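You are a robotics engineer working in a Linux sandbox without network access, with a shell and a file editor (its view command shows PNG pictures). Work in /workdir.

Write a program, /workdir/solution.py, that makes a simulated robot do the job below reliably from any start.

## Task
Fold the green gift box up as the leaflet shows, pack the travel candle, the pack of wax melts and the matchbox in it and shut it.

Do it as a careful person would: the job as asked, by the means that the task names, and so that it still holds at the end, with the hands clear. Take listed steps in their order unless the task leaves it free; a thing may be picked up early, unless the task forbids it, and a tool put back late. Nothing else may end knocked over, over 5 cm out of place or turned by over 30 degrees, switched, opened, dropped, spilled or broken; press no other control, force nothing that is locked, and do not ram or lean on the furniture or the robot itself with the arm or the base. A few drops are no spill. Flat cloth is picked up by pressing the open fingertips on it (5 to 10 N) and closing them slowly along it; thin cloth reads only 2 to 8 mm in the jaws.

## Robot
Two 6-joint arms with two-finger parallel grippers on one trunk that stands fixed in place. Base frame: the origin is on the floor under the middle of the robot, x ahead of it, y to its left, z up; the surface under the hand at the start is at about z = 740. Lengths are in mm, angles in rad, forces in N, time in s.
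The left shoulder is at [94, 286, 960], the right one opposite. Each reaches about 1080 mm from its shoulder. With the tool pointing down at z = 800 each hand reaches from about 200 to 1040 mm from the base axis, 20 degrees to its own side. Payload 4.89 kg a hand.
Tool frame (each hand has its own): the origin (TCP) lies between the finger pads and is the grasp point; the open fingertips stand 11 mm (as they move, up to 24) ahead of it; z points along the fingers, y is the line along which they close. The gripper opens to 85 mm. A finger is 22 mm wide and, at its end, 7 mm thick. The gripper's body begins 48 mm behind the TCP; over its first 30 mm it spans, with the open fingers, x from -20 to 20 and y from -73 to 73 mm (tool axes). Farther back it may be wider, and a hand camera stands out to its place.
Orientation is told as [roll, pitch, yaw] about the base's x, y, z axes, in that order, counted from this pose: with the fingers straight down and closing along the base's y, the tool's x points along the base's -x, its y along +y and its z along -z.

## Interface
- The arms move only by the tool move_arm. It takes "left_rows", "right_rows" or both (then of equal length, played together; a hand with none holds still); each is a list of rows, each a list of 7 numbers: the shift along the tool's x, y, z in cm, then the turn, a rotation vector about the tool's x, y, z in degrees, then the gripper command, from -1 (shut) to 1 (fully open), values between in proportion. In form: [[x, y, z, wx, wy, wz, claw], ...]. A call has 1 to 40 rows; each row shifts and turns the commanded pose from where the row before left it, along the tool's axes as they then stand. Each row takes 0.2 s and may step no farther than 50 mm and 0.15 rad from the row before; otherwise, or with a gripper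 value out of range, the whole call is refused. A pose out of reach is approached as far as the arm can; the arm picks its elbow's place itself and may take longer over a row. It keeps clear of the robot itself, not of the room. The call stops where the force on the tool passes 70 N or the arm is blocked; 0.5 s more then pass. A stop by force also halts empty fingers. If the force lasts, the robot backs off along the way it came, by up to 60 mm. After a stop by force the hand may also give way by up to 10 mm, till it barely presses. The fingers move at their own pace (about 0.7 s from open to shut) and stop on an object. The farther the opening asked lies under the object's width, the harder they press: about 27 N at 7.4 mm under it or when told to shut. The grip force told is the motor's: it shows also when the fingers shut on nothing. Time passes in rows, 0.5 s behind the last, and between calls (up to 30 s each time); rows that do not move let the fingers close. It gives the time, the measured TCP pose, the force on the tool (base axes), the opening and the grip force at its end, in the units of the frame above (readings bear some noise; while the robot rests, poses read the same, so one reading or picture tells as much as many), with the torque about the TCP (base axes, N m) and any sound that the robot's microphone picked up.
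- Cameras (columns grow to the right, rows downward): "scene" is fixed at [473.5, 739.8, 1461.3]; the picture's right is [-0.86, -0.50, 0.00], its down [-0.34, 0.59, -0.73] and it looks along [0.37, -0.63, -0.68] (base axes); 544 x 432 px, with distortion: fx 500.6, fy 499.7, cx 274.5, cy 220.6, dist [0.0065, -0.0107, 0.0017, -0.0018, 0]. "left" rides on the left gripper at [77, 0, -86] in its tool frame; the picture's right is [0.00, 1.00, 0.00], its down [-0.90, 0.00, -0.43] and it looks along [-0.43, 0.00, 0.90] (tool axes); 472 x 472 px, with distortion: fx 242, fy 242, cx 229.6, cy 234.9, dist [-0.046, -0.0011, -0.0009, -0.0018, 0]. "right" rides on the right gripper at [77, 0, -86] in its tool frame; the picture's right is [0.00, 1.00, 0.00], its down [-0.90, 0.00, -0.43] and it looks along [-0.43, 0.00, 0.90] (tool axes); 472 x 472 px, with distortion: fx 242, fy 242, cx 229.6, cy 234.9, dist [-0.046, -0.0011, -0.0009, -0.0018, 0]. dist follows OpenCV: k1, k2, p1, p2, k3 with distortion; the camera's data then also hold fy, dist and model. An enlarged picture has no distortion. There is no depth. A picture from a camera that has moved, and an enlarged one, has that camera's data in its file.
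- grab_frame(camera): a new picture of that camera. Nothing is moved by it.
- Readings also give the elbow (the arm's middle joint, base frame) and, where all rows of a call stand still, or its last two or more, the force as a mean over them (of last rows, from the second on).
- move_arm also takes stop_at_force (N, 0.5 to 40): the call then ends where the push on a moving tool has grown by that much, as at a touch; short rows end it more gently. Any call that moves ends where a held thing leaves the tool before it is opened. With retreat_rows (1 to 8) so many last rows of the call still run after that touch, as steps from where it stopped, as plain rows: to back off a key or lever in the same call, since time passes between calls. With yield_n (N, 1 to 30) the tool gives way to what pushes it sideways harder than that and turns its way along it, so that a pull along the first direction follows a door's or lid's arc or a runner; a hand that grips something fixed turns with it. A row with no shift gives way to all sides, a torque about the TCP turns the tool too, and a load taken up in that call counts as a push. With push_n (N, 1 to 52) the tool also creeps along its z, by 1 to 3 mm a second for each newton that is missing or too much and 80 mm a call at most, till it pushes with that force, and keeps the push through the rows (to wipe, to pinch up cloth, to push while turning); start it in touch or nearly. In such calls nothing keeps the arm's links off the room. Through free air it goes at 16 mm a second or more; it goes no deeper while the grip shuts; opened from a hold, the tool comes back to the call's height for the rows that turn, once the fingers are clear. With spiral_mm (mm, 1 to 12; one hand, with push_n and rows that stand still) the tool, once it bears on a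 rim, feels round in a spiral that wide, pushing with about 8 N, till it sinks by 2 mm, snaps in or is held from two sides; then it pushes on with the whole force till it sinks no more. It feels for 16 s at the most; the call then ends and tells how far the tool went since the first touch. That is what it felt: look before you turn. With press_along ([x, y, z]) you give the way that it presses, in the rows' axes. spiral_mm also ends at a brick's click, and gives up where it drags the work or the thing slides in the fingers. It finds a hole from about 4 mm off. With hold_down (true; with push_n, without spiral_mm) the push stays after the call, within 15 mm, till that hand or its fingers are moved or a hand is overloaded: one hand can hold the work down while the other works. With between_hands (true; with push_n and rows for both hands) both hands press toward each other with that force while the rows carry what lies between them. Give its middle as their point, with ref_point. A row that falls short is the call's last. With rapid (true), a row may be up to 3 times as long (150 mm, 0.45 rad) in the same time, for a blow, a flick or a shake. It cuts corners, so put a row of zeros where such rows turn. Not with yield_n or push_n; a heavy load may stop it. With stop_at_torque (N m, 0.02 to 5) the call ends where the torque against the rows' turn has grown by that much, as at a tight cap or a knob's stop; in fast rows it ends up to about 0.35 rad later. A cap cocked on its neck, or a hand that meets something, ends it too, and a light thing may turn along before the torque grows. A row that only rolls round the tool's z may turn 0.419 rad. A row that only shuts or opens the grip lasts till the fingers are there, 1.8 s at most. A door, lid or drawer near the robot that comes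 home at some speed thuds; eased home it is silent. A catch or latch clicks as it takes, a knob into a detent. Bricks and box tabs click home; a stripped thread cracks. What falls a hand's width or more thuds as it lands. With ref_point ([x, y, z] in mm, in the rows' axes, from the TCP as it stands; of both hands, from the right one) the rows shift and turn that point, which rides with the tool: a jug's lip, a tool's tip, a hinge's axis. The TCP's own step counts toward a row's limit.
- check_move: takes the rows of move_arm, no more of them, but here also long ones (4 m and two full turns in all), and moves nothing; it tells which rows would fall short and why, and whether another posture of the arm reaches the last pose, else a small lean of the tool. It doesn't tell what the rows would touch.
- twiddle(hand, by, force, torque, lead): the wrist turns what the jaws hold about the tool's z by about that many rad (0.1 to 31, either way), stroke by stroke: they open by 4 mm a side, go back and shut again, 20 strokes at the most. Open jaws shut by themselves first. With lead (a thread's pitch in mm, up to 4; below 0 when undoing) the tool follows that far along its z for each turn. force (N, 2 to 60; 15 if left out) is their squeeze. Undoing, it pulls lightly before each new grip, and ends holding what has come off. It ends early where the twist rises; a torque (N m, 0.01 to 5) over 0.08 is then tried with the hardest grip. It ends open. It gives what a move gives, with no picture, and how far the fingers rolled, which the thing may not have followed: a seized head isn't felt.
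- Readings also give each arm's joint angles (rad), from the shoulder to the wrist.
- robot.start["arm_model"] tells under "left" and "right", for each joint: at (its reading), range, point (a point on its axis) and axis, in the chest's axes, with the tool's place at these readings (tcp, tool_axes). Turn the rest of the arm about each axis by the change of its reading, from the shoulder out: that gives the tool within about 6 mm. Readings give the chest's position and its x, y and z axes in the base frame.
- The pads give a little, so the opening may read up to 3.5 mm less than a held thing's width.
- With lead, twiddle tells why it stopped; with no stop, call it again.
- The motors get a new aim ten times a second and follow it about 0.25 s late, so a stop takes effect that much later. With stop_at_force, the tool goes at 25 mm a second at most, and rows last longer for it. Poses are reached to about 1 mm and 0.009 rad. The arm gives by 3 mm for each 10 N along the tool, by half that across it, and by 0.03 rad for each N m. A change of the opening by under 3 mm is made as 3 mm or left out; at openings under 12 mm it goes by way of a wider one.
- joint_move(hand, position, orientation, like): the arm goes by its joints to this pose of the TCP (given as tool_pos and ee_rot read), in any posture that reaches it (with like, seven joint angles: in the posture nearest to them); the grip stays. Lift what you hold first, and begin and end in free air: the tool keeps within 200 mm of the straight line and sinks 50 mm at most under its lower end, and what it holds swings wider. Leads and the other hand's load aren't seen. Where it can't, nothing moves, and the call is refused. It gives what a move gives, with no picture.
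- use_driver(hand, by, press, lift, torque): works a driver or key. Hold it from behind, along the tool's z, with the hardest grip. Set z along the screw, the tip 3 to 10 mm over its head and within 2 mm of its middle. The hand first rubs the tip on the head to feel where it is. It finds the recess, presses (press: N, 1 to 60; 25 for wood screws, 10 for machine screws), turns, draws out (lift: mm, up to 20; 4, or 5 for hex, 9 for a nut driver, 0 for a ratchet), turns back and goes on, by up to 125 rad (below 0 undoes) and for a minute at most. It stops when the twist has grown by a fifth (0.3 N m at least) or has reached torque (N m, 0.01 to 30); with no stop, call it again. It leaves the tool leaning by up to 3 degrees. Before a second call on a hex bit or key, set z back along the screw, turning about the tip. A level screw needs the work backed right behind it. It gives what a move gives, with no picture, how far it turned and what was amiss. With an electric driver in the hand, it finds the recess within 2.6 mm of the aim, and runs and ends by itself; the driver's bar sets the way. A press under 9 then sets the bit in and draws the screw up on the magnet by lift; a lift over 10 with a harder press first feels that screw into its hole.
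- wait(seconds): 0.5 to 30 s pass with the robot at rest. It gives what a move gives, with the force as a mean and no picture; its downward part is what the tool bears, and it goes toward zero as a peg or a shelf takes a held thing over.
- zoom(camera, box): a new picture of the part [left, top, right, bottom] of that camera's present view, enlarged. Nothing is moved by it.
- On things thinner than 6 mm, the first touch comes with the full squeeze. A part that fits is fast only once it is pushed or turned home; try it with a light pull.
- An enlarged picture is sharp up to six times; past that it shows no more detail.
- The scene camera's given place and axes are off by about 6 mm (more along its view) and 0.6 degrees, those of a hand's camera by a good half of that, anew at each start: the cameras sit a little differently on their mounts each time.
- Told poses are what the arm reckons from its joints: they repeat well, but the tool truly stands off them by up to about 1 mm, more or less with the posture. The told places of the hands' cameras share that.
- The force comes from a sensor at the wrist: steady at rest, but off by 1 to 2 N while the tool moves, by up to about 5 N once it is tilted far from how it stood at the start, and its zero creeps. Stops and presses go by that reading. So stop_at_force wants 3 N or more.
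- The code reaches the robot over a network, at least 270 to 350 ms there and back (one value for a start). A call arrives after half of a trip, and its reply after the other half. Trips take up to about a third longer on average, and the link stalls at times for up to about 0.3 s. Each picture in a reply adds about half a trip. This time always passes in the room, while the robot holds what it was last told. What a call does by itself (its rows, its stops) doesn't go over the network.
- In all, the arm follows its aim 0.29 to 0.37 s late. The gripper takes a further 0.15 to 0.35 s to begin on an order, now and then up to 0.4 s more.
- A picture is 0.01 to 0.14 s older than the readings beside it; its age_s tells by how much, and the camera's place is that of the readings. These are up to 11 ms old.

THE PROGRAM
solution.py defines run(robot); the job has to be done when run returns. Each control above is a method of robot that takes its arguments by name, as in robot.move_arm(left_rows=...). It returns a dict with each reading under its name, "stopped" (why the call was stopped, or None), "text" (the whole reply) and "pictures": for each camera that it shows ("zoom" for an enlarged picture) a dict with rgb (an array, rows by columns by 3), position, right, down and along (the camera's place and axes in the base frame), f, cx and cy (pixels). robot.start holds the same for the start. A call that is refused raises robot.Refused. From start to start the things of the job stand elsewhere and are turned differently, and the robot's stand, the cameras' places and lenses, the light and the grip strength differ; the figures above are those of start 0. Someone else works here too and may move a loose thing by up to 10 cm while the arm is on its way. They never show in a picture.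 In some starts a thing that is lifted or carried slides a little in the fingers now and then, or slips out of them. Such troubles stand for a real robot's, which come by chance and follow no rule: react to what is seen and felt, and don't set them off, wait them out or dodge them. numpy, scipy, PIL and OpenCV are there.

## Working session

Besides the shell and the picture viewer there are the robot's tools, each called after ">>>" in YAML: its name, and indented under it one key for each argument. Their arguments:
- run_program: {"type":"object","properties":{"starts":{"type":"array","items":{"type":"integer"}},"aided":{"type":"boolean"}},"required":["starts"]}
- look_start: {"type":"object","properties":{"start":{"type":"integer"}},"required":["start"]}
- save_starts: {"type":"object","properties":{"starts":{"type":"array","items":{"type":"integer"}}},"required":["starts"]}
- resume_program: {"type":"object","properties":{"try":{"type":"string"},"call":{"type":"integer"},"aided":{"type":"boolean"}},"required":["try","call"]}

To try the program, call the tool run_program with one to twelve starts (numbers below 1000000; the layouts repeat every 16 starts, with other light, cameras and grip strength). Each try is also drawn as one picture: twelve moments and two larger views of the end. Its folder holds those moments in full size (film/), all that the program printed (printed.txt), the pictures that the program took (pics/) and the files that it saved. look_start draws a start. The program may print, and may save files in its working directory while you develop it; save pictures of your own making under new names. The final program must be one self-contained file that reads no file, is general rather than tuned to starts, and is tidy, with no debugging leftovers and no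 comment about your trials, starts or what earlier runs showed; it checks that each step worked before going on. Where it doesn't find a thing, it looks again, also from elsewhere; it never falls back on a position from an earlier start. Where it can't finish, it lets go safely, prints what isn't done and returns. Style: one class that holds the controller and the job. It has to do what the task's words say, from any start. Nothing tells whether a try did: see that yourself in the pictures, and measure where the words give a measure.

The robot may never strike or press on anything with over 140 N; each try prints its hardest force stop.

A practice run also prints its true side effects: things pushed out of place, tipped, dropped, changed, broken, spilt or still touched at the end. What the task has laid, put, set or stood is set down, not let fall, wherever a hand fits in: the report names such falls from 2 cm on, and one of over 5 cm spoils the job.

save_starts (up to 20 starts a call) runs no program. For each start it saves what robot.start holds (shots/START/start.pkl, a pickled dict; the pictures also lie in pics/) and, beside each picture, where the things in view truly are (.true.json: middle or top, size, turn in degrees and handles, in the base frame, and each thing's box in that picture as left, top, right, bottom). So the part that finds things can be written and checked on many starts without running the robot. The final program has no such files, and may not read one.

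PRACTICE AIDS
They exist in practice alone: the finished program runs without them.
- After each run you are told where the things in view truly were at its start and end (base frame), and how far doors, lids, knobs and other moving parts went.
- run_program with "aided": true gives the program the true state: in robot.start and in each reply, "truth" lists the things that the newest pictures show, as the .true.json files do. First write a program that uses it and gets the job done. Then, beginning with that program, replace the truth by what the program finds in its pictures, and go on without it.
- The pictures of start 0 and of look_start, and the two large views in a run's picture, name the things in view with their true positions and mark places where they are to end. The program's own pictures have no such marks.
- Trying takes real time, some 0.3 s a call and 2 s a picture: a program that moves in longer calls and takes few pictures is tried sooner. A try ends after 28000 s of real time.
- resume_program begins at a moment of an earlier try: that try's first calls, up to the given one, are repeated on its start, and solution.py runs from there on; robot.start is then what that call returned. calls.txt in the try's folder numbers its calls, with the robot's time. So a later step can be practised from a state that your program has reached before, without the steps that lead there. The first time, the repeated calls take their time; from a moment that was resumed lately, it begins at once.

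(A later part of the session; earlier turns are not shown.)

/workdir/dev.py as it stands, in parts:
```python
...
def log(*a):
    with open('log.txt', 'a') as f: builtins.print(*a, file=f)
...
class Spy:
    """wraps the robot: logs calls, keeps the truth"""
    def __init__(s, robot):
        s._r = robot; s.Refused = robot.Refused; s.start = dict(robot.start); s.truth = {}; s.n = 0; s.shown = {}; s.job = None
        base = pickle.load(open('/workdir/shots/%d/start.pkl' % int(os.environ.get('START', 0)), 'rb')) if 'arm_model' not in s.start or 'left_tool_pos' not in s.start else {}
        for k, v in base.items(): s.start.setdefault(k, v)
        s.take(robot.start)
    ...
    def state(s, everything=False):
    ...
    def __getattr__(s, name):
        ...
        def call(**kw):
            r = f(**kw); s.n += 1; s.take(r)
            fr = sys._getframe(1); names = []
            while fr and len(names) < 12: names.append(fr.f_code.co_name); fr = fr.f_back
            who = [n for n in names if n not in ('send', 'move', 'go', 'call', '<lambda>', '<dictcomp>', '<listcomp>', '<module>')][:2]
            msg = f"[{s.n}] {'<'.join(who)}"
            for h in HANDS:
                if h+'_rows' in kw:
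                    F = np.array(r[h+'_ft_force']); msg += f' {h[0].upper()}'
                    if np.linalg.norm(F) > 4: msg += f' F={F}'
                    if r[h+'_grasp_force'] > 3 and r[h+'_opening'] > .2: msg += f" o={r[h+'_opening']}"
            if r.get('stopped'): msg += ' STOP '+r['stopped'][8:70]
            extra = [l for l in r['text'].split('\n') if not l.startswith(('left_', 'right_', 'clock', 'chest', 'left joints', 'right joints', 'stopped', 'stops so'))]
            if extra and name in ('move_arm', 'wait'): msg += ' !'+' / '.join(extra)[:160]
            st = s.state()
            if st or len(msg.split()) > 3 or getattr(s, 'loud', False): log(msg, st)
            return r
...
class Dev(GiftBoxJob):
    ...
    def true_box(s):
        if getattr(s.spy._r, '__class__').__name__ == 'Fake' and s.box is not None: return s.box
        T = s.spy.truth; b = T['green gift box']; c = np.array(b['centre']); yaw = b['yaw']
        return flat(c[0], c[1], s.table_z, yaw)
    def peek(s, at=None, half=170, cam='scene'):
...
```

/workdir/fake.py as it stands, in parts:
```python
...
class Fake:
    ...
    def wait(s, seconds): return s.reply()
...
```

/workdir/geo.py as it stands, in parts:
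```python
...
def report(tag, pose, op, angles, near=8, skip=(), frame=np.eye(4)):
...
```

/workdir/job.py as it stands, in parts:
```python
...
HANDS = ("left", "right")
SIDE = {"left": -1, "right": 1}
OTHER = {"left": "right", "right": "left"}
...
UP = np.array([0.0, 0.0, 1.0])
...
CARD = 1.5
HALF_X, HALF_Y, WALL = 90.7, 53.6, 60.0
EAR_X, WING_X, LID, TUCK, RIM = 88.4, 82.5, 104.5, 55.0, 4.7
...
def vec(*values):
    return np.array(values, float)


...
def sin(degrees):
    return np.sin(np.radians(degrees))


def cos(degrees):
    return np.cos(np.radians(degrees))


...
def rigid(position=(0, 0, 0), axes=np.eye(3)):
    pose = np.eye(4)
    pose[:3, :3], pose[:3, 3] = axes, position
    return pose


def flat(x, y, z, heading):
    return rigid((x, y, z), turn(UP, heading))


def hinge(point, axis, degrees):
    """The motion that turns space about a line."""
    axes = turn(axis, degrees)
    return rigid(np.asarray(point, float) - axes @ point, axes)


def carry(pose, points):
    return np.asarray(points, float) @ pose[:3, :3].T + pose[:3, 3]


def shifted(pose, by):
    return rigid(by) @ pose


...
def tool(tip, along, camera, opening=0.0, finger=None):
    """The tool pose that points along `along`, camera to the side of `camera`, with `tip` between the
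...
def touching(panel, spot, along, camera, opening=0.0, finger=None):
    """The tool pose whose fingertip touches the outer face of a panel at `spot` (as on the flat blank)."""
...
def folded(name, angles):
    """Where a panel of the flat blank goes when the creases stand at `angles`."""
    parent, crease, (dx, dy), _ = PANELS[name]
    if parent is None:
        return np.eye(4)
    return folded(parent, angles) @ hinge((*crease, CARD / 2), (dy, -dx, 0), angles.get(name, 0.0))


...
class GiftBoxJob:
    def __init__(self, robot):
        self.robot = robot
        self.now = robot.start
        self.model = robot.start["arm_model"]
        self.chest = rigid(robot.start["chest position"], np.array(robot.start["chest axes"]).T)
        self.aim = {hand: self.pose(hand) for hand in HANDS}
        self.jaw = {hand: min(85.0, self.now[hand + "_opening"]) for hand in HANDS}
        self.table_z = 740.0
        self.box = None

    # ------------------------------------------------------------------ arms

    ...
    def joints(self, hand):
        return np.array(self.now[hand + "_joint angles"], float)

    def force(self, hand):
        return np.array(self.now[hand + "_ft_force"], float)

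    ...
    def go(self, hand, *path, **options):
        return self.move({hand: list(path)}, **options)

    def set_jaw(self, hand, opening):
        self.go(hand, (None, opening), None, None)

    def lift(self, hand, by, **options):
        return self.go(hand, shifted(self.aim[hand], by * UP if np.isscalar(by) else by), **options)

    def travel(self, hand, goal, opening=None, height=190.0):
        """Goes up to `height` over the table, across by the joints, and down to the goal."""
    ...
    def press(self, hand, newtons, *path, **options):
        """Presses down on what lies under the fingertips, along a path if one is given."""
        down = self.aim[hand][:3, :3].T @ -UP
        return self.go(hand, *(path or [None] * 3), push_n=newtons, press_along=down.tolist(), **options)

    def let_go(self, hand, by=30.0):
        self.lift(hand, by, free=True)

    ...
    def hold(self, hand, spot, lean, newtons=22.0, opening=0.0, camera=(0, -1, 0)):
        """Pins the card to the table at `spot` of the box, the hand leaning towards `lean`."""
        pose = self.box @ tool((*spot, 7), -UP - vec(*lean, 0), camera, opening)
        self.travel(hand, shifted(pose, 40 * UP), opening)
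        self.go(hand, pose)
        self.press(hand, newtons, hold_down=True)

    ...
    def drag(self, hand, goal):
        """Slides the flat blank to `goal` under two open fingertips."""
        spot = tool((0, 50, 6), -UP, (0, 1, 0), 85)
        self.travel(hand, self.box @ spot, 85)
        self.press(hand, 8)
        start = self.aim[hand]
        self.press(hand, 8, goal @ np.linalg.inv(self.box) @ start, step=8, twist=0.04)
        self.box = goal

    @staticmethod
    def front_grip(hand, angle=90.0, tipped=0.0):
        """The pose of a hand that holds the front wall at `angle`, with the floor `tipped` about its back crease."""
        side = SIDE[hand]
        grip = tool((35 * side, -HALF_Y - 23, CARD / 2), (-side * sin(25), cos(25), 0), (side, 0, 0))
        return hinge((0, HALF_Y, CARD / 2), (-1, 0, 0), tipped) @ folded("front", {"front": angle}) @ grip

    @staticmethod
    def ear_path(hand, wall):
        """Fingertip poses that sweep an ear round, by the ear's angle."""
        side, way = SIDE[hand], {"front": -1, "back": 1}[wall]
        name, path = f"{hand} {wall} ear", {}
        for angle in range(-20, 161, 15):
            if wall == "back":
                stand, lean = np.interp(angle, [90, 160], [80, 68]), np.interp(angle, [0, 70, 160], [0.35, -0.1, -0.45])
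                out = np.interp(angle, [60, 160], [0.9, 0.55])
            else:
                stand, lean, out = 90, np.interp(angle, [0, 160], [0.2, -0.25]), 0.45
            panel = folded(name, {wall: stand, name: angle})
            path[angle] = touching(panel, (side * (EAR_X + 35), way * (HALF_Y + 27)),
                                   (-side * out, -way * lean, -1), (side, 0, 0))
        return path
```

```bash
cd /workdir && python3 - <<'E'
s=open('/workdir/job.py').read()
s=s.replace("[0.35, -0.1, -0.45])","[0.35, -0.22, -0.45])").replace("[0.2, -0.25]), 0.45","[0.2, -0.1]), 0.45")
s+='''
    @staticmethod
    def side_wall_path(hand):
        """Poses that push the outer side wall up from where the tilt has left it."""
        side, path = SIDE[hand], []
        for outer, curl, spot in [(12, 0, 262), (12, 0, 200), (30, 3, 200), (45, 12, 195), (55, 12, 170), (65, 0, 140),
                                  (80, 0, 134), (91, 0, 134)]:
            angles = {hand + " outer": outer, hand + " rim": curl, hand + " inner": curl}
            panel = folded(hand + (" inner" if spot > 155 else " outer"), angles)
            path.append(touching(panel, (side * spot, 0), (-side * sin(48), 0, -cos(48)), (0, -1, 0)))
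        path[0][2, 3] = path[1][2, 3]
        return path

    @staticmethod
    def roll_path(hand):
        """Poses and openings: one finger rolls the inner wall over while the other backs the outer wall."""
        side, path = SIDE[hand], []
        for outer, curl in [(42, 0), (56, 2), (70, 12), (82, 22), (88, 30)] + [(90, c) for c in (38, 45, 52, 60, 67, 74, 80, 85, 90)]:
            angles = {hand + " outer": outer, hand + " rim": curl, hand + " inner": curl}
            tip = carry(folded(hand + " inner", angles), (side * 199, -4, 0))
            tilt = min(48, 90 - curl)
            opening = (HALF_X + CARD / 2 - side * tip[0]) / cos(tilt)
            opening = max(opening, 58) if curl < 45 else opening
            path.append((tool(tip, (-side * sin(tilt), 0, -cos(tilt)), (0, -1, 0), opening, (-side, 0, 1)), opening))
        return path
'''
open('/workdir/job.py','w').write(s)
E
python3 - <<'E'
from geo import *
J=GiftBoxJob
base={'front':90,'back':80,'right back ear':88,'right front ear':88,'left back ear':88,'left front ear':88}
for p,(o,c) in zip(J.side_wall_path('right'),[(24,0),(24,0),(30,3),(45,12),(55,12),(65,0),(80,0),(90,0)]): report(f'up {o} {p[:3,3]}',p,0,{**base,'right outer':o,'right rim':c,'right inner':c},10)
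for (p,op),(o,c) in zip(J.roll_path('right'),[(52, 0), (56, 2), (70, 12), (82, 22), (88, 30)] + [(90, c) for c in (38, 45, 52, 60, 67, 74, 80, 85, 90)]): report(f'roll {o} {c} {op:.0f} {p[:3,3]}',p,op,{**base,'right outer':o,'right rim':c,'right inner':c},8,skip=['right front ear','right back ear'])
E
```

```text
up 24 [280.2   0.   24.8] table:backing 4
up 24 [219.5   0.   24.8] table:backing 3
up 30 [205.1   0.   61.1] right inner:backing -1
up 45 [173.2   0.   88. ] right inner:backing 2
up 55 [153.    0.   74.5] right rim:pad 9 | right inner:backing 1
up 65 [134.7   0.   48.8] right outer:backing 1 | right rim:backing 4 | right inner:link -6
up 80 [121.4   0.   49.6] right front ear:pad 10 | right back ear:pad 10 | right outer:backing 2 | right rim:backing 8
up 90 [112.5   0.   53. ] right front ear:pad 1 | right back ear:pad 1 | right outer:backing 0 | right rim:backing 7
roll 52 0 58 [205.2  -4.   63.8] right inner:backing 8
roll 56 2 58 [182.7  -4.   83. ] right inner:pad -3
roll 70 12 58 [143.1  -4.   96.5] right inner:pad -0
roll 82 22 58 [106.5  -4.   91.6] right inner:pad 1
roll 88 30 58 [87.6 -4.  79.8] right outer:pad 1 | right inner:pad 1
roll 90 38 68 [80.6 -4.  61.2] right outer:pad 1 | right inner:pad 1
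roll 90 45 67 [79.3 -4.  52.7] right outer:pad 2 | right inner:pad 2
roll 90 52 59 [79.5 -4.  50.4] right outer:pad 2 | right inner:pad 2
roll 90 60 49 [80.3 -4.  47.5] right outer:pad 2 | right inner:pad 2
roll 90 67 40 [81.7 -4.  45.6] right outer:pad 2 | right inner:pad 2
roll 90 74 30 [83.3 -4.  43.7] right outer:pad 2 | right inner:pad 2
roll 90 80 21 [85.1 -4.  42.7] right outer:pad 1 | right inner:pad 1
roll 90 85 14 [86.7 -4.  41.9] right outer:pad 1 | right rim:pad 7 | right inner:pad 1
roll 90 90 6 [88.3 -4.  41.4] right outer:pad 1 | right rim:backing 6 | right inner:pad 1
```

```bash
cd /workdir && cat > stages.py <<'E'
from dev import *
def back(pose,d): return pose@rigid((0,0,-d))
def st_walls(j):
    j.box=j.true_box(); j.peek()
    edge=589
    goal=flat(edge-12+HALF_Y,100,740,-95)
    j.drag('left',goal); j.let_go('left',60); j.travel('left',j.box@tool((-30,-200,120),(0,.5,-1),(-1,0,0))); j.peek(); j.box=j.true_box()
    g='left'; h='right'
    G=lambda a,b=0,up=0:shifted(j.box@j.front_grip(g,a,b),UP*up)
    j.hold(h,(50,165),(.8,0),12)
    j.travel(g,back(G(30),70),70); j.go(g,G(30)); j.set_jaw(g,0); j.peek()
    j.let_go(h,20)
    j.go(g,G(40),G(50,0,1))
    j.box=flat(550,125,740,-90); j.go(g,G(50,0,2),step=15)
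    pose=j.box@tool((50,240,7),-UP-vec(.9,0,0),(0,-1,0))
    j.go(h,shifted(pose,20*UP),pose); j.press(h,12,hold_down=True); j.peek()
    j.go(g,*[G(50-55*b/142,b,1+2*sin(b)) for b in list(range(10,141,10))+[142]],step=15); j.wait(20)
    j.go(g,*[G(0,b,3) for b in range(130,79,-10)],step=15)
    j.let_go(h,15); j.lift(h,vec(0,-200,60)); j.peek()
    j.box=flat(670,110,740,-90); j.go(g,G(10,80,4),step=12)
    j.go(g,*[G(90-b,b,.5+3*sin(b)) for b in range(70,-1,-10)],step=15); j.peek()
    j.go(g,G(100),G(110),G(118)); j.wait(8); j.go(g,G(110),G(100),G(90)); j.peek()
def st_ears(j,hand):
    for wall in ('back','front'):
        P={a:j.box@p for a,p in j.ear_path(hand,wall).items()}
        if wall=='back': j.travel(hand,shifted(P[-20],j.box[:3,:3]@vec(SIDE[hand]*70,0,40)),0)
        else: j.go(hand,shifted(P[-20],70*UP))
        j.go(hand,*P.values(),step=12); j.wait(12)
        j.go(hand,*[P[a] for a in (145,130,115,100,85,70)],step=15); j.go(hand,shifted(P[70],j.box[:3,:3]@vec(SIDE[hand]*50,0,60)))
        j.peek((SIDE[hand]*70,0,40),110)
def st_swap(j,to):
    fr=OTHER[to]; G=j.box@j.front_grip(to)
    j.travel(to,back(G,70),30,height=150); j.go(to,G,step=20); j.set_jaw(to,0); j.set_jaw(fr,30); j.go(fr,back(j.aim[fr],70))
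def st_roll(j,hand):
    g=OTHER[hand]; s=SIDE[hand]; B=j.box[:3,:3]
    j.travel(hand,j.box@tool((s*330,0,170),(-s*.8,0,-1),(0,-1,0)),0)
    T=lambda t:shifted(j.box@hinge((s*HALF_X,0,0),(0,s,0),t)@j.front_grip(g),UP*1.0)
    j.go(g,*[T(t) for t in range(0,56,11)],step=15); j.wait(6); j.go(g,*[T(t) for t in range(44,0,-11)],j.box@j.front_grip(g),step=15)
    j.peek((s*100,0,40),130)
    P=[j.box@p for p in j.side_wall_path(hand)]
    j.go(hand,shifted(P[0],3*UP)); j.go(hand,shifted(P[1],3*UP),*P[2:],step=12); j.wait(8); j.peek((s*100,0,40),130)
    R=[(j.box@p,o) for p,o in j.roll_path(hand)]
    j.go(hand,P[-2],shifted(P[-3],B@vec(s*15,0,0)),(R[0][0],0),step=15); j.set_jaw(hand,R[0][1])
    for a,b in ((1,5),(5,7),(7,10),(10,12),(12,14)): j.go(hand,*R[a:b],None,None,step=8,twist=.07); log('  ',j.spy.state(True))
    j.peek((s*100,0,40),130)
    j.set_jaw(hand,30); j.peek((s*100,0,40),130); j.lift(hand,80)
E
cat > solution.py <<'E'
import sys; sys.path.insert(0,'/workdir')
from stages import *
def run(robot):
    j=Dev(robot)
    st_walls(j); st_ears(j,'right'); st_swap(j,'right'); st_ears(j,'left'); st_roll(j,'left')
E
python3 fake.py
```

```text
dry run done 83 calls 177 s
```

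>>> run_program:
  starts: [0]
  aided: true

```text
start 0: the program ran to its end; ended at 272 s after 83 calls; force stops 0; side effects: gift box front is still touched; picture: runs/017_start0/film.png
truly, at the start (base frame, mm): green gift box middle [723.0, 197.0, 741.0], turned -80.0 degrees; travel candle middle [932.0, 410.0, 753.0], turned -36.0 degrees; green gift box inside top [727.0, 198.0, 742.0], turned -80.0 degrees; pack of wax melts middle [807.0, -87.0, 749.0], turned -152.0 degrees; matchbox middle [899.0, -40.0, 748.0], turned -161.0 degrees; green gift box left front ear middle [624.0, 293.0, 741.0], turned to -0.0 degrees (shut 90.0, open 0.0); green gift box left inner wall middle [692.0, 379.0, 741.0], turned to 0.0 degrees (shut 90.0, open 0.0); green gift box left wall top middle [697.0, 348.0, 741.0], turned to 0.0 degrees (shut 90.0, open 0.0); green gift box left outer wall middle [703.0, 316.0, 741.0], turned to -0.0 degrees (shut 90.0, open 0.0); green gift box front wall middle [641.0, 183.0, 741.0], turned to 0.0 degrees (shut 90.0, open 0.0); green gift box right inner wall middle [754.0, 14.0, 741.0], turned to 0.0 degrees (shut 90.0, open 0.0); green gift box left back ear middle [785.0, 321.0, 741.0], turned to 0.0 degrees (shut 90.0, open 0.0); green gift box right front ear middle [661.0, 73.0, 741.0], turned to -0.0 degrees (shut 90.0, open 0.0); green gift box right wall top middle [749.0, 46.0, 741.0], turned to 0.0 degrees (shut 90.0, open 0.0); green gift box right outer wall middle [743.0, 78.0, 741.0], turned to -0.0 degrees (shut 90.0, open 0.0); green gift box back wall middle [805.0, 211.0, 741.0], turned to -0.0 degrees (shut 90.0, open 0.0)
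truly, at the end (base frame, mm): green gift box middle [670.0, 111.0, 743.0], turned -90.0 degrees; travel candle middle [932.0, 410.0, 753.0], turned -36.0 degrees; green gift box inside top [674.0, 111.0, 744.0], turned -90.0 degrees; pack of wax melts middle [807.0, -87.0, 749.0], turned -152.0 degrees; green gift box front wall middle [617.0, 111.0, 774.0], turned to 88.2 degrees (shut 90.0, open 0.0); green gift box right front ear middle [640.0, 23.0, 773.0], turned to 91.5 degrees (shut 90.0, open 0.0); green gift box left inner wall middle [672.0, 214.0, 808.0], turned to 71.3 degrees (shut 90.0, open 0.0); green gift box left wall top middle [671.0, 240.0, 792.0], turned to 29.2 degrees (shut 90.0, open 0.0); green gift box left front ear middle [640.0, 200.0, 772.0], turned to 89.8 degrees (shut 90.0, open 0.0); green gift box left back ear middle [715.0, 202.0, 777.0], turned to 85.2 degrees (shut 90.0, open 0.0); green gift box left outer wall middle [671.0, 221.0, 766.0], turned to 51.7 degrees (shut 90.0, open 0.0); green gift box left lid wing middle [762.0, 213.0, 849.0], turned to 35.9 degrees (shut 90.0, open 0.0); green gift box right outer wall middle [670.0, -10.0, 744.0], turned to 0.4 degrees (shut 90.0, open 0.0); green gift box right back ear middle [715.0, 24.0, 778.0], turned to 91.9 degrees (shut 90.0, open 0.0); green gift box right wall top middle [671.0, -42.0, 744.0], turned to 1.1 degrees (shut 90.0, open 0.0); green gift box back wall middle [737.0, 111.0, 769.0], turned to 65.8 degrees (shut 90.0, open 0.0)
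truly, parts that move: green gift box left front ear turns from 90 (shut) to 0 (open) degrees: -0 at the start, -0 to 154.2 on the way, 89.8 at the end; green gift box left inner wall turns from 90 (shut) to 0 (open) degrees: 0 at the start, 0 to 123.9 on the way, 71.3 at the end; green gift box left wall top turns from 90 (shut) to 0 (open) degrees: 0 at the start, 0 to 61.4 on the way, 29.2 at the end; green gift box left outer wall turns from 90 (shut) to 0 (open) degrees: -0 at the start, -0 to 90.4 on the way, 51.7 at the end; green gift box front wall turns from 90 (shut) to 0 (open) degrees: 0 at the start, -6.7 to 117.3 on the way, 88.2 at the end; green gift box right inner wall turns from 90 (shut) to 0 (open) degrees: 0 at the start, 0 to 0.8 on the way, 0.8 at the end; green gift box left back ear turns from 90 (shut) to 0 (open) degrees: 0 at the start, -0.5 to 155.4 on the way, 85.2 at the end; green gift box right front ear turns from 90 (shut) to 0 (open) degrees: -0 at the start, -31.7 to 153.3 on the way, 91.5 at the end
```

```bash
cd /workdir && sed -i 's/if st or len(msg.split()) > 3 or/if st or len(msg.split()) > 4 or/' dev.py; ./lg | grep -v "off by \[0. 0. 5.\]" | awk 'NF>3 || /state/' | cut -c1-170
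```

```text
[1] peek<st_walls box@723,197,741,-80,0 matchbox@899,-40,748,-161,0 melts@807,-87,749,-152,0 candle@932,410,753,-36,0
[4] press<drag L F=[-2.9  0.3 10.4] 
[5] press<drag L F=[2.  2.7 8. ] box@652,120,741,-87,0
[11] press<hold R F=[-4.8 -4.2 14.1] 
[13] st_walls<run L F=[-3.7  2.3  0.8] 
[14] set_jaw<st_walls L F=[3.4 1.1 1.8] o=1.9 F=28
   state B=1 F=28
[16] lift<let_go R box@649,120,742,-87,1
[17] st_walls<run L o=1.9 F=48
[18] st_walls<run L o=1.9 box@548,125,743,-90,2
[20] press<st_walls R F=[-5.1 -4.3 15.4] 
   state B=2 F=47
[22] st_walls<run L o=1.9 B=137 F=-7 LID=7 Rfe=-32 box@646,125,779,-90,144
[24] st_walls<run L o=1.9 B=78 F=-0 LID=1 Rfe=-15 box@594,126,799,-90,80
   state B=77 LID=1 Rfe=-15
[28] st_walls<run L o=1.9 B=83 F=5 box@710,110,799,-90,85
[29] st_walls<run L o=1.9 B=66 F=88 box@670,111,743,-90,2
   state B=66 F=88 Rfe=-15
[31] st_walls<run L o=1.9 F=117
[33] st_walls<run L o=1.9 F=89
   state B=66 F=89 Rfe=-15
[36] st_ears<run R B=60 LID=-1 Rbe=154 Rw=42
[38] st_ears<run R Rbe=92
   state B=60 F=89 Rbe=92 Rfe=-15 Rt=1 Rw=42
[42] st_ears<run R F=[ 1.3 -6.9 -0.5] Rfe=153
[44] st_ears<run R Rfe=92
   state B=60 F=89 Rbe=92 Rfe=92 Rt=1
[49] set_jaw<st_swap R o=1.9 
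[53] st_ears<run L B=62 Lbe=155 Lw=36
[55] st_ears<run L Lbe=93
   state F=88 Lbe=93 Lw=36 Rbe=92 Rfe=92 Rt=1
[59] st_ears<run L F=[1.8 5.7 0.7] Lfe=153
[61] st_ears<run L Lfe=92 box@670,111,743,-90,2
   state B=62 F=88 Lbe=93 Lfe=92 Rbe=92 Rfe=92 Rt=1
[65] st_roll<run R o=1.9 Lo=53 box@671,153,817,-91,55
[67] st_roll<run R o=1.9 B=65 box@670,111,743,-90,2
   state B=65 F=88 LID=-1 Lbe=92 Lfe=91 Rbe=92 Rfe=92 Rt=1 Rw=42
[69] st_roll<run L Lo=27
[70] st_roll<run L Lo=90
   state F=88 Lbe=92 Lfe=91 Li=1 Lo=90 Lt=1 Lw=36 Rbe=92 Rfe=92 Rt=1
[73] st_roll<run L Lo=50
[75] st_roll<run L Lbe=94 Li=14 Lo=90 Lt=44
   B=65 F=88 Lbe=94 Lfe=91 Li=14 Lo=90 Lt=44 Lw=36 Rbe=92 Rfe=92
[76] st_roll<run L Lbe=97 Li=27 Lt=61
   B=65 F=88 Lbe=97 Lfe=91 Li=27 Lo=90 Lt=61 Lw=36 Rbe=92 Rfe=92
[77] st_roll<run L Lbe=92 Li=97 Lt=37
   B=65 F=89 Lbe=92 Lfe=92 Li=97 Lo=90 Lt=37 Lw=36 Rbe=92 Rfe=92
[78] st_roll<run L F=[-1.1 -1.4  7.7] o=24.7 Lbe=90 Li=116
   B=65 F=89 Lbe=90 Lfe=92 Li=116 Lo=90 Lt=38 Lw=36 Rbe=92 Rfe=92
[79] st_roll<run L F=[-0.4 -1.3  5.1] o=10.3 Lfe=90 Li=124 Lt=50
   B=65 F=89 Lbe=90 Lfe=90 Li=124 Lo=90 Lt=50 Lw=36 Rbe=92 Rfe=92
   state B=65 F=89 Lbe=90 Lfe=90 Li=124 Lo=90 Lt=50 Lw=36 Rbe=92 Rfe=92
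[81] set_jaw<st_roll L F=[-1.9 -7.   9.7] o=31.2 Li=112 Lt=40
    left off by [-0.9 -3.4  5.9] 0.8deg
   state B=66 F=89 Lbe=89 Lfe=90 Li=113 Lo=90 Lt=39 Lw=36 Rbe=92 Rfe=92
[83] lift<st_roll L Lbe=85 Li=71 Lo=52 Lt=29
```

```bash
cd /workdir && cat > sheet <<'E'
#!/usr/bin/env python3
import sys,glob,cv2,numpy as np
d=sorted(glob.glob('/workdir/runs/*'))[-1]
n=int(sys.argv[1]) if len(sys.argv)>1 else 4; kind=sys.argv[2] if len(sys.argv)>2 else 'zoom'
f=sorted(glob.glob(d+f'/pics/*{kind}.png'))[-n:]
w=2 if n<=4 else 3
S=(500,400) if n<=4 else (400,320)
ims=[cv2.putText(cv2.resize(cv2.imread(x),S),x.split('/')[-1][:3],(4,20),0,.7,(0,255,255),2) for x in f]
while len(ims)%w: ims.append(ims[0]*0)
cv2.imwrite('/tmp/a.png',np.vstack([np.hstack(ims[i:i+w]) for i in range(0,len(ims),w)]))
E
chmod +x sheet; ./sheet 9
```

```text
(no output)
```

View /tmp/a.png

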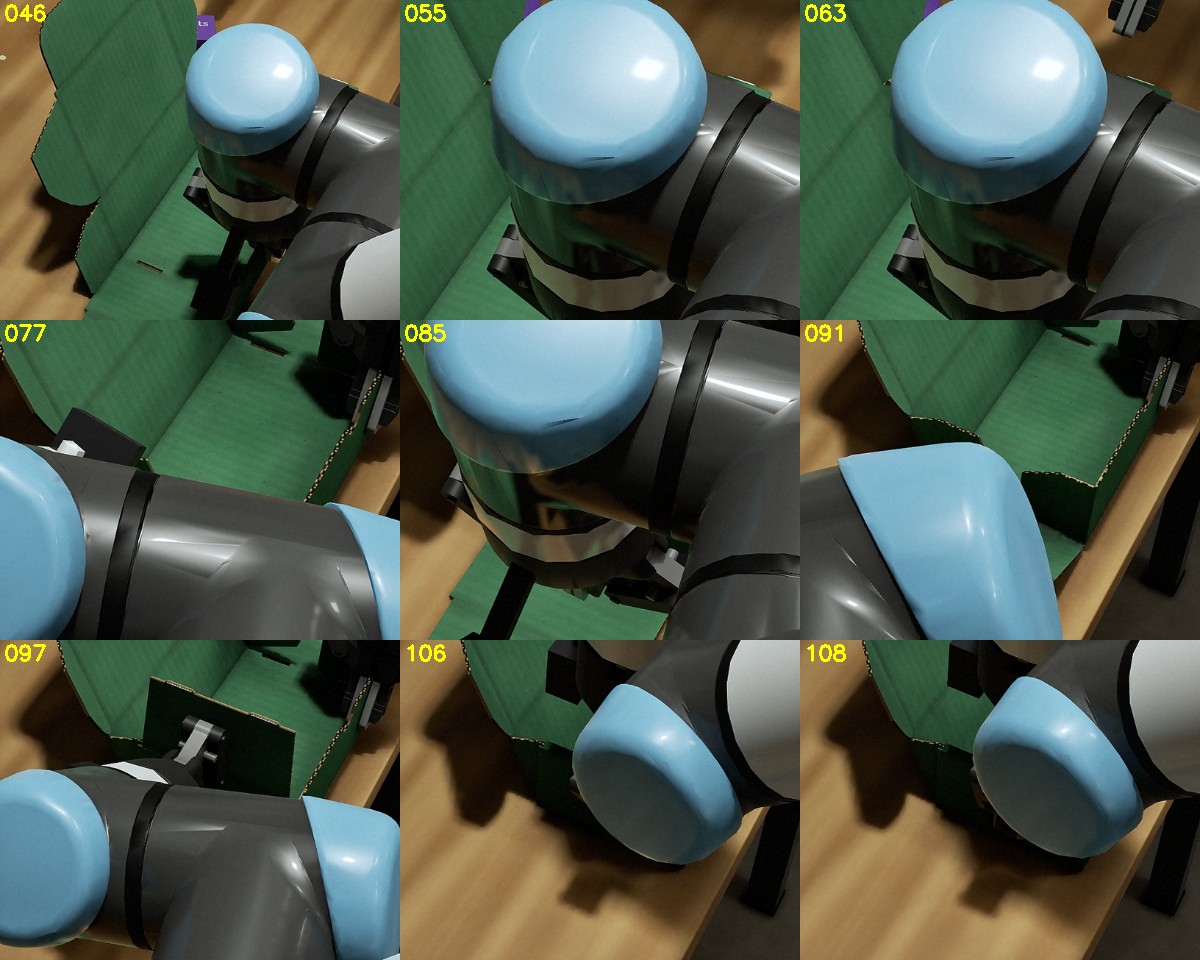

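```bash
cd /workdir
cat > solution.py <<'E'
import sys; sys.path.insert(0,'/workdir')
from stages import *
def run(robot):
    j=Dev(robot); g='left'; h='right'; j.jaw[h]=0
    j.box=flat(550,125,740,-90); j.peek((0,60,0),130)
    G=lambda a,b=0,up=0:shifted(j.box@j.front_grip(g,a,b),UP*up)
    pose=j.box@tool((62,255,7),-UP-vec(.8,.45,0),(0,1,0))
    j.lift(h,40); j.travel(h,shifted(pose,20*UP),height=60); j.go(h,pose); j.press(h,20,hold_down=True)
    j.go(g,*[G(50-55*b/140,b,1+sin(b)) for b in range(10,141,10)],step=15)
    for b in (145,150,155,160,165):
        j.go(g,G(135-b,b,1),None,None,step=5); log(b,j.spy.state(True),j.force(g),j.force(h))
    j.wait(20); log(j.spy.state(True))
    j.go(g,*[G(min(0,135-b),b,3) for b in range(160,79,-10)],step=15)
    j.let_go(h,15); j.lift(h,vec(0,-200,60)); j.peek()
    j.box=flat(670,110,740,-90); j.go(g,G(10,80,4),step=12)
    j.go(g,*[G(90-b,b,3*sin(b)-2) for b in range(70,-1,-10)],step=15); j.peek()
E
```

```text
(no output)
```

>>> resume_program:
  try: "017_start0"
  call: 18
  aided: true

```text
start 0: the program crashed; ended at 43 s after 3 calls; force stops 0; side effects: gift box front is still touched; picture: runs/018_start0/film.png
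truly, at the start (base frame, mm): green gift box middle [723.0, 197.0, 741.0], turned -80.0 degrees; travel candle middle [932.0, 410.0, 753.0], turned -36.0 degrees; green gift box inside top [727.0, 198.0, 742.0], turned -80.0 degrees; pack of wax melts middle [807.0, -87.0, 749.0], turned -152.0 degrees; matchbox middle [899.0, -40.0, 748.0], turned -161.0 degrees; green gift box left front ear middle [624.0, 293.0, 741.0], turned to -0.0 degrees (shut 90.0, open 0.0); green gift box left inner wall middle [692.0, 379.0, 741.0], turned to 0.0 degrees (shut 90.0, open 0.0); green gift box left wall top middle [697.0, 348.0, 741.0], turned to 0.0 degrees (shut 90.0, open 0.0); green gift box left outer wall middle [703.0, 316.0, 741.0], turned to -0.0 degrees (shut 90.0, open 0.0); green gift box front wall middle [641.0, 183.0, 741.0], turned to 0.0 degrees (shut 90.0, open 0.0); green gift box right inner wall middle [754.0, 14.0, 741.0], turned to 0.0 degrees (shut 90.0, open 0.0); green gift box left back ear middle [785.0, 321.0, 741.0], turned to 0.0 degrees (shut 90.0, open 0.0); green gift box right front ear middle [661.0, 73.0, 741.0], turned to -0.0 degrees (shut 90.0, open 0.0); green gift box right wall top middle [749.0, 46.0, 741.0], turned to 0.0 degrees (shut 90.0, open 0.0); green gift box right outer wall middle [743.0, 78.0, 741.0], turned to -0.0 degrees (shut 90.0, open 0.0); green gift box back wall middle [805.0, 211.0, 741.0], turned to -0.0 degrees (shut 90.0, open 0.0)
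truly, at the end (base frame, mm): green gift box middle [548.0, 125.0, 743.0], turned -90.0 degrees; travel candle middle [932.0, 410.0, 753.0], turned -36.0 degrees; green gift box inside top [552.0, 125.0, 744.0], turned -90.0 degrees; pack of wax melts middle [807.0, -87.0, 749.0], turned -152.0 degrees; matchbox middle [899.0, -40.0, 748.0], turned -161.0 degrees; green gift box front wall middle [475.0, 125.0, 768.0], turned to 47.6 degrees (shut 90.0, open 0.0); green gift box left front ear middle [476.0, 237.0, 767.0], turned to 0.0 degrees (shut 90.0, open 0.0); green gift box tuck flap middle [793.0, 125.0, 741.0], turned to 0.0 degrees (shut 90.0, open 0.0); green gift box left outer wall middle [548.0, 246.0, 743.0], turned to 0.2 degrees (shut 90.0, open 0.0); green gift box right lid wing middle [715.0, 20.0, 742.0], turned to 0.1 degrees (shut 90.0, open 0.0); green gift box left wall top middle [548.0, 278.0, 743.0], turned to 0.0 degrees (shut 90.0, open 0.0); green gift box lid middle [714.0, 125.0, 741.0], turned to 0.0 degrees (shut 90.0, open 0.0); green gift box right front ear middle [476.0, 13.0, 767.0], turned to 0.0 degrees (shut 90.0, open 0.0); green gift box left inner wall middle [548.0, 310.0, 743.0], turned to 0.0 degrees (shut 90.0, open 0.0); green gift box back wall middle [632.0, 125.0, 741.0], turned to 2.1 degrees (shut 90.0, open 0.0); green gift box left back ear middle [630.0, 237.0, 741.0], turned to 0.2 degrees (shut 90.0, open 0.0)
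truly, parts that move: green gift box left front ear turns from 90 (shut) to 0 (open) degrees: -0 at the start, -0 to -0 on the way, 0 at the end; green gift box left inner wall turns from 90 (shut) to 0 (open) degrees: 0 at the start, 0 to 0 on the way, 0 at the end; green gift box left wall top turns from 90 (shut) to 0 (open) degrees: 0 at the start, 0 to 0 on the way, 0 at the end; green gift box left outer wall turns from 90 (shut) to 0 (open) degrees: -0 at the start, -0 to 0.2 on the way, 0.2 at the end; green gift box front wall turns from 90 (shut) to 0 (open) degrees: 0 at the start, 0 to 47.9 on the way, 47.6 at the end; green gift box right inner wall turns from 90 (shut) to 0 (open) degrees: 0 at the start, 0 to 0 on the way, 0 at the end; green gift box left back ear turns from 90 (shut) to 0 (open) degrees: 0 at the start, 0 to 0.2 on the way, 0.2 at the end; green gift box right front ear turns from 90 (shut) to 0 (open) degrees: -0 at the start, -0 to -0 on the way, 0 at the end
Traceback (most recent call last):
  File "solution.py", line 8, in run
    j.lift(h,40); j.travel(h,shifted(pose,20*UP),height=60); j.go(h,pose); j.press(h,20,hold_down=True)
                  ~~~~~~~~^^^^^^^^^^^^^^^^^^^^^^^^^^^^^^^^^
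  File "/workdir/job.py", line 299, in travel
    raise Trouble("a place is out of reach")
job.Trouble: a place is out of reach
```

```bash
cd /workdir && ./lg | grep -v "off by \[0. 0. 5.\]" | cut -c1-200
```

```text
/workdir/runs/018_start0
[1] peek<run B=2 F=47 box@548,125,743,-90,2 matchbox@899,-40,748,-161,0 melts@807,-87,749,-152,0 candle@932,410,753,-36,0
[2] peek<run 
   state B=2 F=48
[3] lift<run R 
```

```bash
cd /workdir && tail -4 runs/018_start0/calls.txt; python3 - <<'E'
s=open('/workdir/dev.py').read()
s=s.replace('''    def __init__(s, robot):
        super().__init__(Spy(robot)); s.spy = s.robot; s.cam = None
''','''    def mark(s, name):
        d = {k: v for k, v in s.__dict__.items() if k not in ('robot', 'spy', 'cam')}
        d['now'] = {k: v for k, v in s.now.items() if k != 'pictures'}
        pickle.dump((d, s.spy.n, s.spy.truth), open(f'mark_{name}.pkl', 'wb')); log('MARK', name, 'call', s.spy.n)
    def __init__(s, robot, resume=None):
        super().__init__(Spy(robot)); s.spy = s.robot; s.cam = None
        if resume:
            import glob
            t, name = resume.split(':')
            d, n, T = pickle.load(open(glob.glob(f'/workdir/runs/{t}_*/mark_{name}.pkl')[0], 'rb')); s.__dict__.update(d); s.spy.n = n; s.spy.truth = T
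            if type(robot).__name__ == 'Fake':
                robot.cmd = dict(s.aim); robot.q = {h: s.joints(h) for h in HANDS}; robot.op = dict(s.jaw); robot.n = n
            return
''')
open('/workdir/dev.py','w').write(s)
s=open('/workdir/stages.py').read()
a=s.index("    pose=j.box@tool((50,240,7)"); b=s.index("def st_ears")
s=s[:a]+'''    j.mark('gripped')
def st_back(j):
    g='left'; h='right'
    G=lambda a,b=0,up=0:shifted(j.box@j.front_grip(g,a,b),UP*up)
    pose=j.box@tool((62,255,7),-UP-vec(.8,.3,0),(0,-1,0))
    j.go(h,shifted(pose,20*UP),pose); j.press(h,20,hold_down=True); j.peek((0,60,0),130)
    j.go(g,*[G(50-55*b/140,b,1+sin(b)) for b in range(10,141,10)],step=15)
    for b in (145,150,155,160,165):
        j.go(g,G(135-b,b,1),None,None,step=5); log(b,j.spy.state(True),j.force(g),j.force(h))
    j.wait(20); log(j.spy.state(True))
    j.go(g,*[G(min(0,135-b),b,3) for b in range(160,79,-10)],step=15)
    j.let_go(h,15); j.lift(h,vec(0,-200,60)); j.peek()
    j.box=flat(670,110,740,-90); j.go(g,G(10,80,4),step=12)
    j.go(g,*[G(90-b,b,3*sin(b)-2) for b in range(70,-1,-10)],step=15); j.peek(); j.mark('walls')
'''+s[b:]
open('/workdir/stages.py','w').write(s)
E
cat > solution.py <<'E'
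import sys; sys.path.insert(0,'/workdir')
from stages import *
def run(robot):
    j=Dev(robot); st_walls(j); st_back(j)
E
python3 fake.py
```

```text
18 40.6 s move_arm
19 40.9 s grab_frame
20 41.5 s zoom
21 43.0 s move_arm
dry run done 35 calls 77 s
```

>>> run_program:
  starts: [0]
  aided: true

```text
start 0: the program ran to its end; ended at 97 s after 35 calls; force stops 0; side effects: gift box front is still touched; picture: runs/019_start0/film.png
truly, at the start (base frame, mm): green gift box middle [723.0, 197.0, 741.0], turned -80.0 degrees; travel candle middle [932.0, 410.0, 753.0], turned -36.0 degrees; green gift box inside top [727.0, 198.0, 742.0], turned -80.0 degrees; pack of wax melts middle [807.0, -87.0, 749.0], turned -152.0 degrees; matchbox middle [899.0, -40.0, 748.0], turned -161.0 degrees; green gift box left front ear middle [624.0, 293.0, 741.0], turned to -0.0 degrees (shut 90.0, open 0.0); green gift box left inner wall middle [692.0, 379.0, 741.0], turned to 0.0 degrees (shut 90.0, open 0.0); green gift box left wall top middle [697.0, 348.0, 741.0], turned to 0.0 degrees (shut 90.0, open 0.0); green gift box left outer wall middle [703.0, 316.0, 741.0], turned to -0.0 degrees (shut 90.0, open 0.0); green gift box front wall middle [641.0, 183.0, 741.0], turned to 0.0 degrees (shut 90.0, open 0.0); green gift box right inner wall middle [754.0, 14.0, 741.0], turned to 0.0 degrees (shut 90.0, open 0.0); green gift box left back ear middle [785.0, 321.0, 741.0], turned to 0.0 degrees (shut 90.0, open 0.0); green gift box right front ear middle [661.0, 73.0, 741.0], turned to -0.0 degrees (shut 90.0, open 0.0); green gift box right wall top middle [749.0, 46.0, 741.0], turned to 0.0 degrees (shut 90.0, open 0.0); green gift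 box right outer wall middle [743.0, 78.0, 741.0], turned to -0.0 degrees (shut 90.0, open 0.0); green gift box back wall middle [805.0, 211.0, 741.0], turned to -0.0 degrees (shut 90.0, open 0.0)
truly, at the end (base frame, mm): green gift box middle [670.0, 110.0, 747.0], turned -90.0 degrees; travel candle middle [932.0, 410.0, 753.0], turned -36.0 degrees; green gift box inside top [674.0, 110.0, 748.0], turned -90.0 degrees; pack of wax melts middle [807.0, -87.0, 749.0], turned -152.0 degrees; matchbox middle [899.0, -40.0, 748.0], turned -161.0 degrees; green gift box front wall middle [616.0, 110.0, 783.0], turned to 83.1 degrees (shut 90.0, open 0.0); green gift box left front ear middle [617.0, 222.0, 782.0], turned to 0.0 degrees (shut 90.0, open 0.0); green gift box left outer wall middle [671.0, 231.0, 748.0], turned to 0.8 degrees (shut 90.0, open 0.0); green gift box left wall top middle [671.0, 263.0, 749.0], turned to 0.0 degrees (shut 90.0, open 0.0); green gift box back wall middle [736.0, 109.0, 769.0], turned to 71.6 degrees (shut 90.0, open 0.0); green gift box left back ear middle [737.0, 221.0, 767.0], turned to -2.0 degrees (shut 90.0, open 0.0); green gift box left inner wall middle [671.0, 295.0, 749.0], turned to 0.0 degrees (shut 90.0, open 0.0); green gift box right front ear middle [615.0, -2.0, 781.0], turned to 0.0 degrees (shut 90.0, open 0.0); green gift box right lid wing middle [763.0, 4.0, 847.0], turned to 0.6 degrees (shut 90.0, open 0.0); green gift box lid middle [764.0, 108.0, 846.0], turned to 7.6 degrees (shut 90.0, open 0.0); green gift box left lid wing middle [765.0, 213.0, 847.0], turned to 0.0 degrees (shut 90.0, open 0.0)
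truly, parts that move: green gift box left front ear turns from 90 (shut) to 0 (open) degrees: -0 at the start, -0 to -0 on the way, 0 at the end; green gift box left inner wall turns from 90 (shut) to 0 (open) degrees: 0 at the start, 0 to 0 on the way, 0 at the end; green gift box left wall top turns from 90 (shut) to 0 (open) degrees: 0 at the start, 0 to 0 on the way, 0 at the end; green gift box left outer wall turns from 90 (shut) to 0 (open) degrees: -0 at the start, -1.6 to 0.8 on the way, 0.8 at the end; green gift box front wall turns from 90 (shut) to 0 (open) degrees: 0 at the start, -42.3 to 83.1 on the way, 83.1 at the end; green gift box right inner wall turns from 90 (shut) to 0 (open) degrees: 0 at the start, 0 to 0 on the way, 0 at the end; green gift box left back ear turns from 90 (shut) to 0 (open) degrees: 0 at the start, -15.5 to 0 on the way, -2 at the end; green gift box right front ear turns from 90 (shut) to 0 (open) degrees: -0 at the start, -0 to -0 on the way, 0 at the end
```

```bash
cd /workdir && cat > lg <<'E'
#!/bin/bash
d=$(ls -d /workdir/runs/* | tail -1); cat $d/log.txt | grep -v "off by \[ *-*0\. *-*0\. *5\.\]" | tail -${1:-200} | cut -c1-${2:-190}
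E
./lg 32
```

```text
[19] st_back<run R 
[20] press<st_back R F=[-9.5 -5.2 20.5] 
[21] peek<st_back 
   state B=2 F=47
[22] st_back<run L o=1.9 B=137 F=-5 LID=4 box@645,126,780,-90,141
[23] st_back<run L F=[0.6 4.  3.1] o=1.9 B=141 F=-11 LID=6 Lbe=-3 box@648,126,777,-90,147
145 B=141 F=-11 LID=6 Lbe=-3 [0.6 4.  3.1] [-7.5 -4.4 19.7]
[24] st_back<run L F=[3.2 3.5 6.5] o=1.9 B=144 F=-17 LID=8 box@651,126,775,-90,152
    left off by [0.8 1.  3.2] 0.5deg
150 B=144 F=-17 LID=8 Lbe=-4 [3.2 3.5 6.5] [-7.5 -4.8 20. ]
[25] st_back<run L F=[ 6.8  3.6 11.2] o=1.9 B=146 F=-23 LID=12 box@654,126,775,-90,159
    left off by [2.  1.2 5.6] 0.6deg
155 B=146 F=-23 LID=12 Lbe=-5 Lo=-1 [ 6.8  3.6 11.2] [-7.6 -4.5 19.9]
[26] st_back<run L F=[10.6  2.2 13.3] o=1.9 B=149 F=-30 LID=16 box@658,126,773,-90,166
    left off by [3.6 1.1 6.2] 0.6deg
160 B=149 F=-30 LID=16 Lbe=-7 Lo=-1 [10.6  2.2 13.3] [-7.4 -4.3 19.8]
[27] st_back<run L F=[14.2  1.  12.8] o=1.9 B=151 F=-40 LID=22 Lbe=-10 box@661,126,772,-89,175
    left off by [5.2 1.  6.8] 0.9deg
165 B=151 F=-40 LID=22 Lbe=-10 Lo=-2 TUCK=1 [14.2  1.  12.8] [-7.6 -4.2 20.2]
[28] wait<st_back F=-42 Lbe=-16 box@661,124,774,-89,177
B=152 F=-42 LID=23 Lbe=-16 TUCK=2
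[29] st_back<run L o=1.9 B=74 F=0 LID=6 Lbe=-1 TUCK=-0 box@594,126,800,-90,80
[30] lift<let_go R B=77 F=-2 box@593,126,799,-90,82
    right off by [ 0.3  0.8 -6.6] 0.2deg
[31] lift<st_back R B=82 F=-6 box@589,126,799,-90,86
[32] peek<st_back 
   state B=82 F=-6 LID=6 Lbe=-1
[33] st_back<run L o=1.9 B=95 F=-13 box@693,110,801,-90,103
[34] st_back<run L o=1.9 B=72 F=83 Lo=1 box@670,110,747,-91,6
[35] peek<st_back 
   state B=72 F=83 LID=8 Lbe=-2
MARK walls call 35
```

```bash
cd /workdir
python3 - <<'E'
s=open('/workdir/job.py').read()
s=s.replace("stand, lean = np.interp(angle, [90, 160], [80, 68]), np.interp(angle, [0, 70, 160], [0.35, -0.22, -0.45])","stand, lean = np.interp(angle, [90, 160], [65, 59]), np.interp(angle, [0, 70, 160], [0.6, -0.05, -0.3])")
s=s.replace("out = np.interp(angle, [60, 160], [0.9, 0.55])","out = np.interp(angle, [60, 160], [1.15, 0.6])")
s=s.replace('''    @staticmethod
    def front_grip(hand, angle=90.0, tipped=0.0):''','''    def front_grip(self, hand, angle=90.0, tipped=0.0):''').replace("-HALF_Y - 23, CARD / 2)","-HALF_Y - self.depth, CARD / 2)")
s=s.replace("        self.box = None\n","        self.box = None\n        self.depth = 24.0\n")
s=s.replace('''    @staticmethod
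    def ear_path(''','''    @staticmethod
    def ear_grip(hand, angle):
        """The pose of a hand that holds the back wall at `angle` by its ear."""
        side, name = SIDE[hand], hand + " back ear"
        grip = tool((side * (EAR_X + 22), HALF_Y + 26, CARD / 2), (-side * sin(24), -cos(24), 0), (side, 0, 0))
        return folded(name, {"back": angle, name: 90}) @ grip

    @staticmethod
    def ear_path(''')
open('/workdir/job.py','w').write(s)
E
python3 - <<'E'
from geo import *
J=GiftBoxJob
for B in (60,70):
  for a,p in list(J.ear_path('right','back').items())[::2]: report(f'B{B} back {a}',p,0,{'front':90,'back':B,'right back ear':max(a,0)},10)
for B,op in ((65,30),(65,0),(90,0),(90,20)): report(f'grip {B}',J.ear_grip('right',B),op,{'front':85,'back':B,'right back ear':90,'right front ear':90},15)
E
```

```text
B60 back -20 table:pad 3
B60 back 10 right back ear:backing -1 | table:pad 7
B60 back 40 right back ear:backing 1
B60 back 70 right back ear:pad 1
B60 back 100 right back ear:pad 2
B60 back 130 right back ear:pad 2
B60 back 160 back:pad 10 | right back ear:pad 1
B70 back -20 table:pad 3
B70 back 10 right back ear:backing 4 | table:pad 7
B70 back 40 right back ear:backing 3
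B70 back 70 right back ear:pad 2
B70 back 100 right back ear:pad 1 | right wing:link 9
B70 back 130 right back ear:pad 1 | right wing:link 4
B70 back 160 back:backing 5 | right back ear:backing -3 | right wing:link 3
grip 65 back:pad 12
grip 65 back:pad 12 | right back ear:pad 0
grip 90 back:pad 12 | right front ear:link 13 | right back ear:pad -0
grip 90 back:pad 12 | right back ear:pad 10
```

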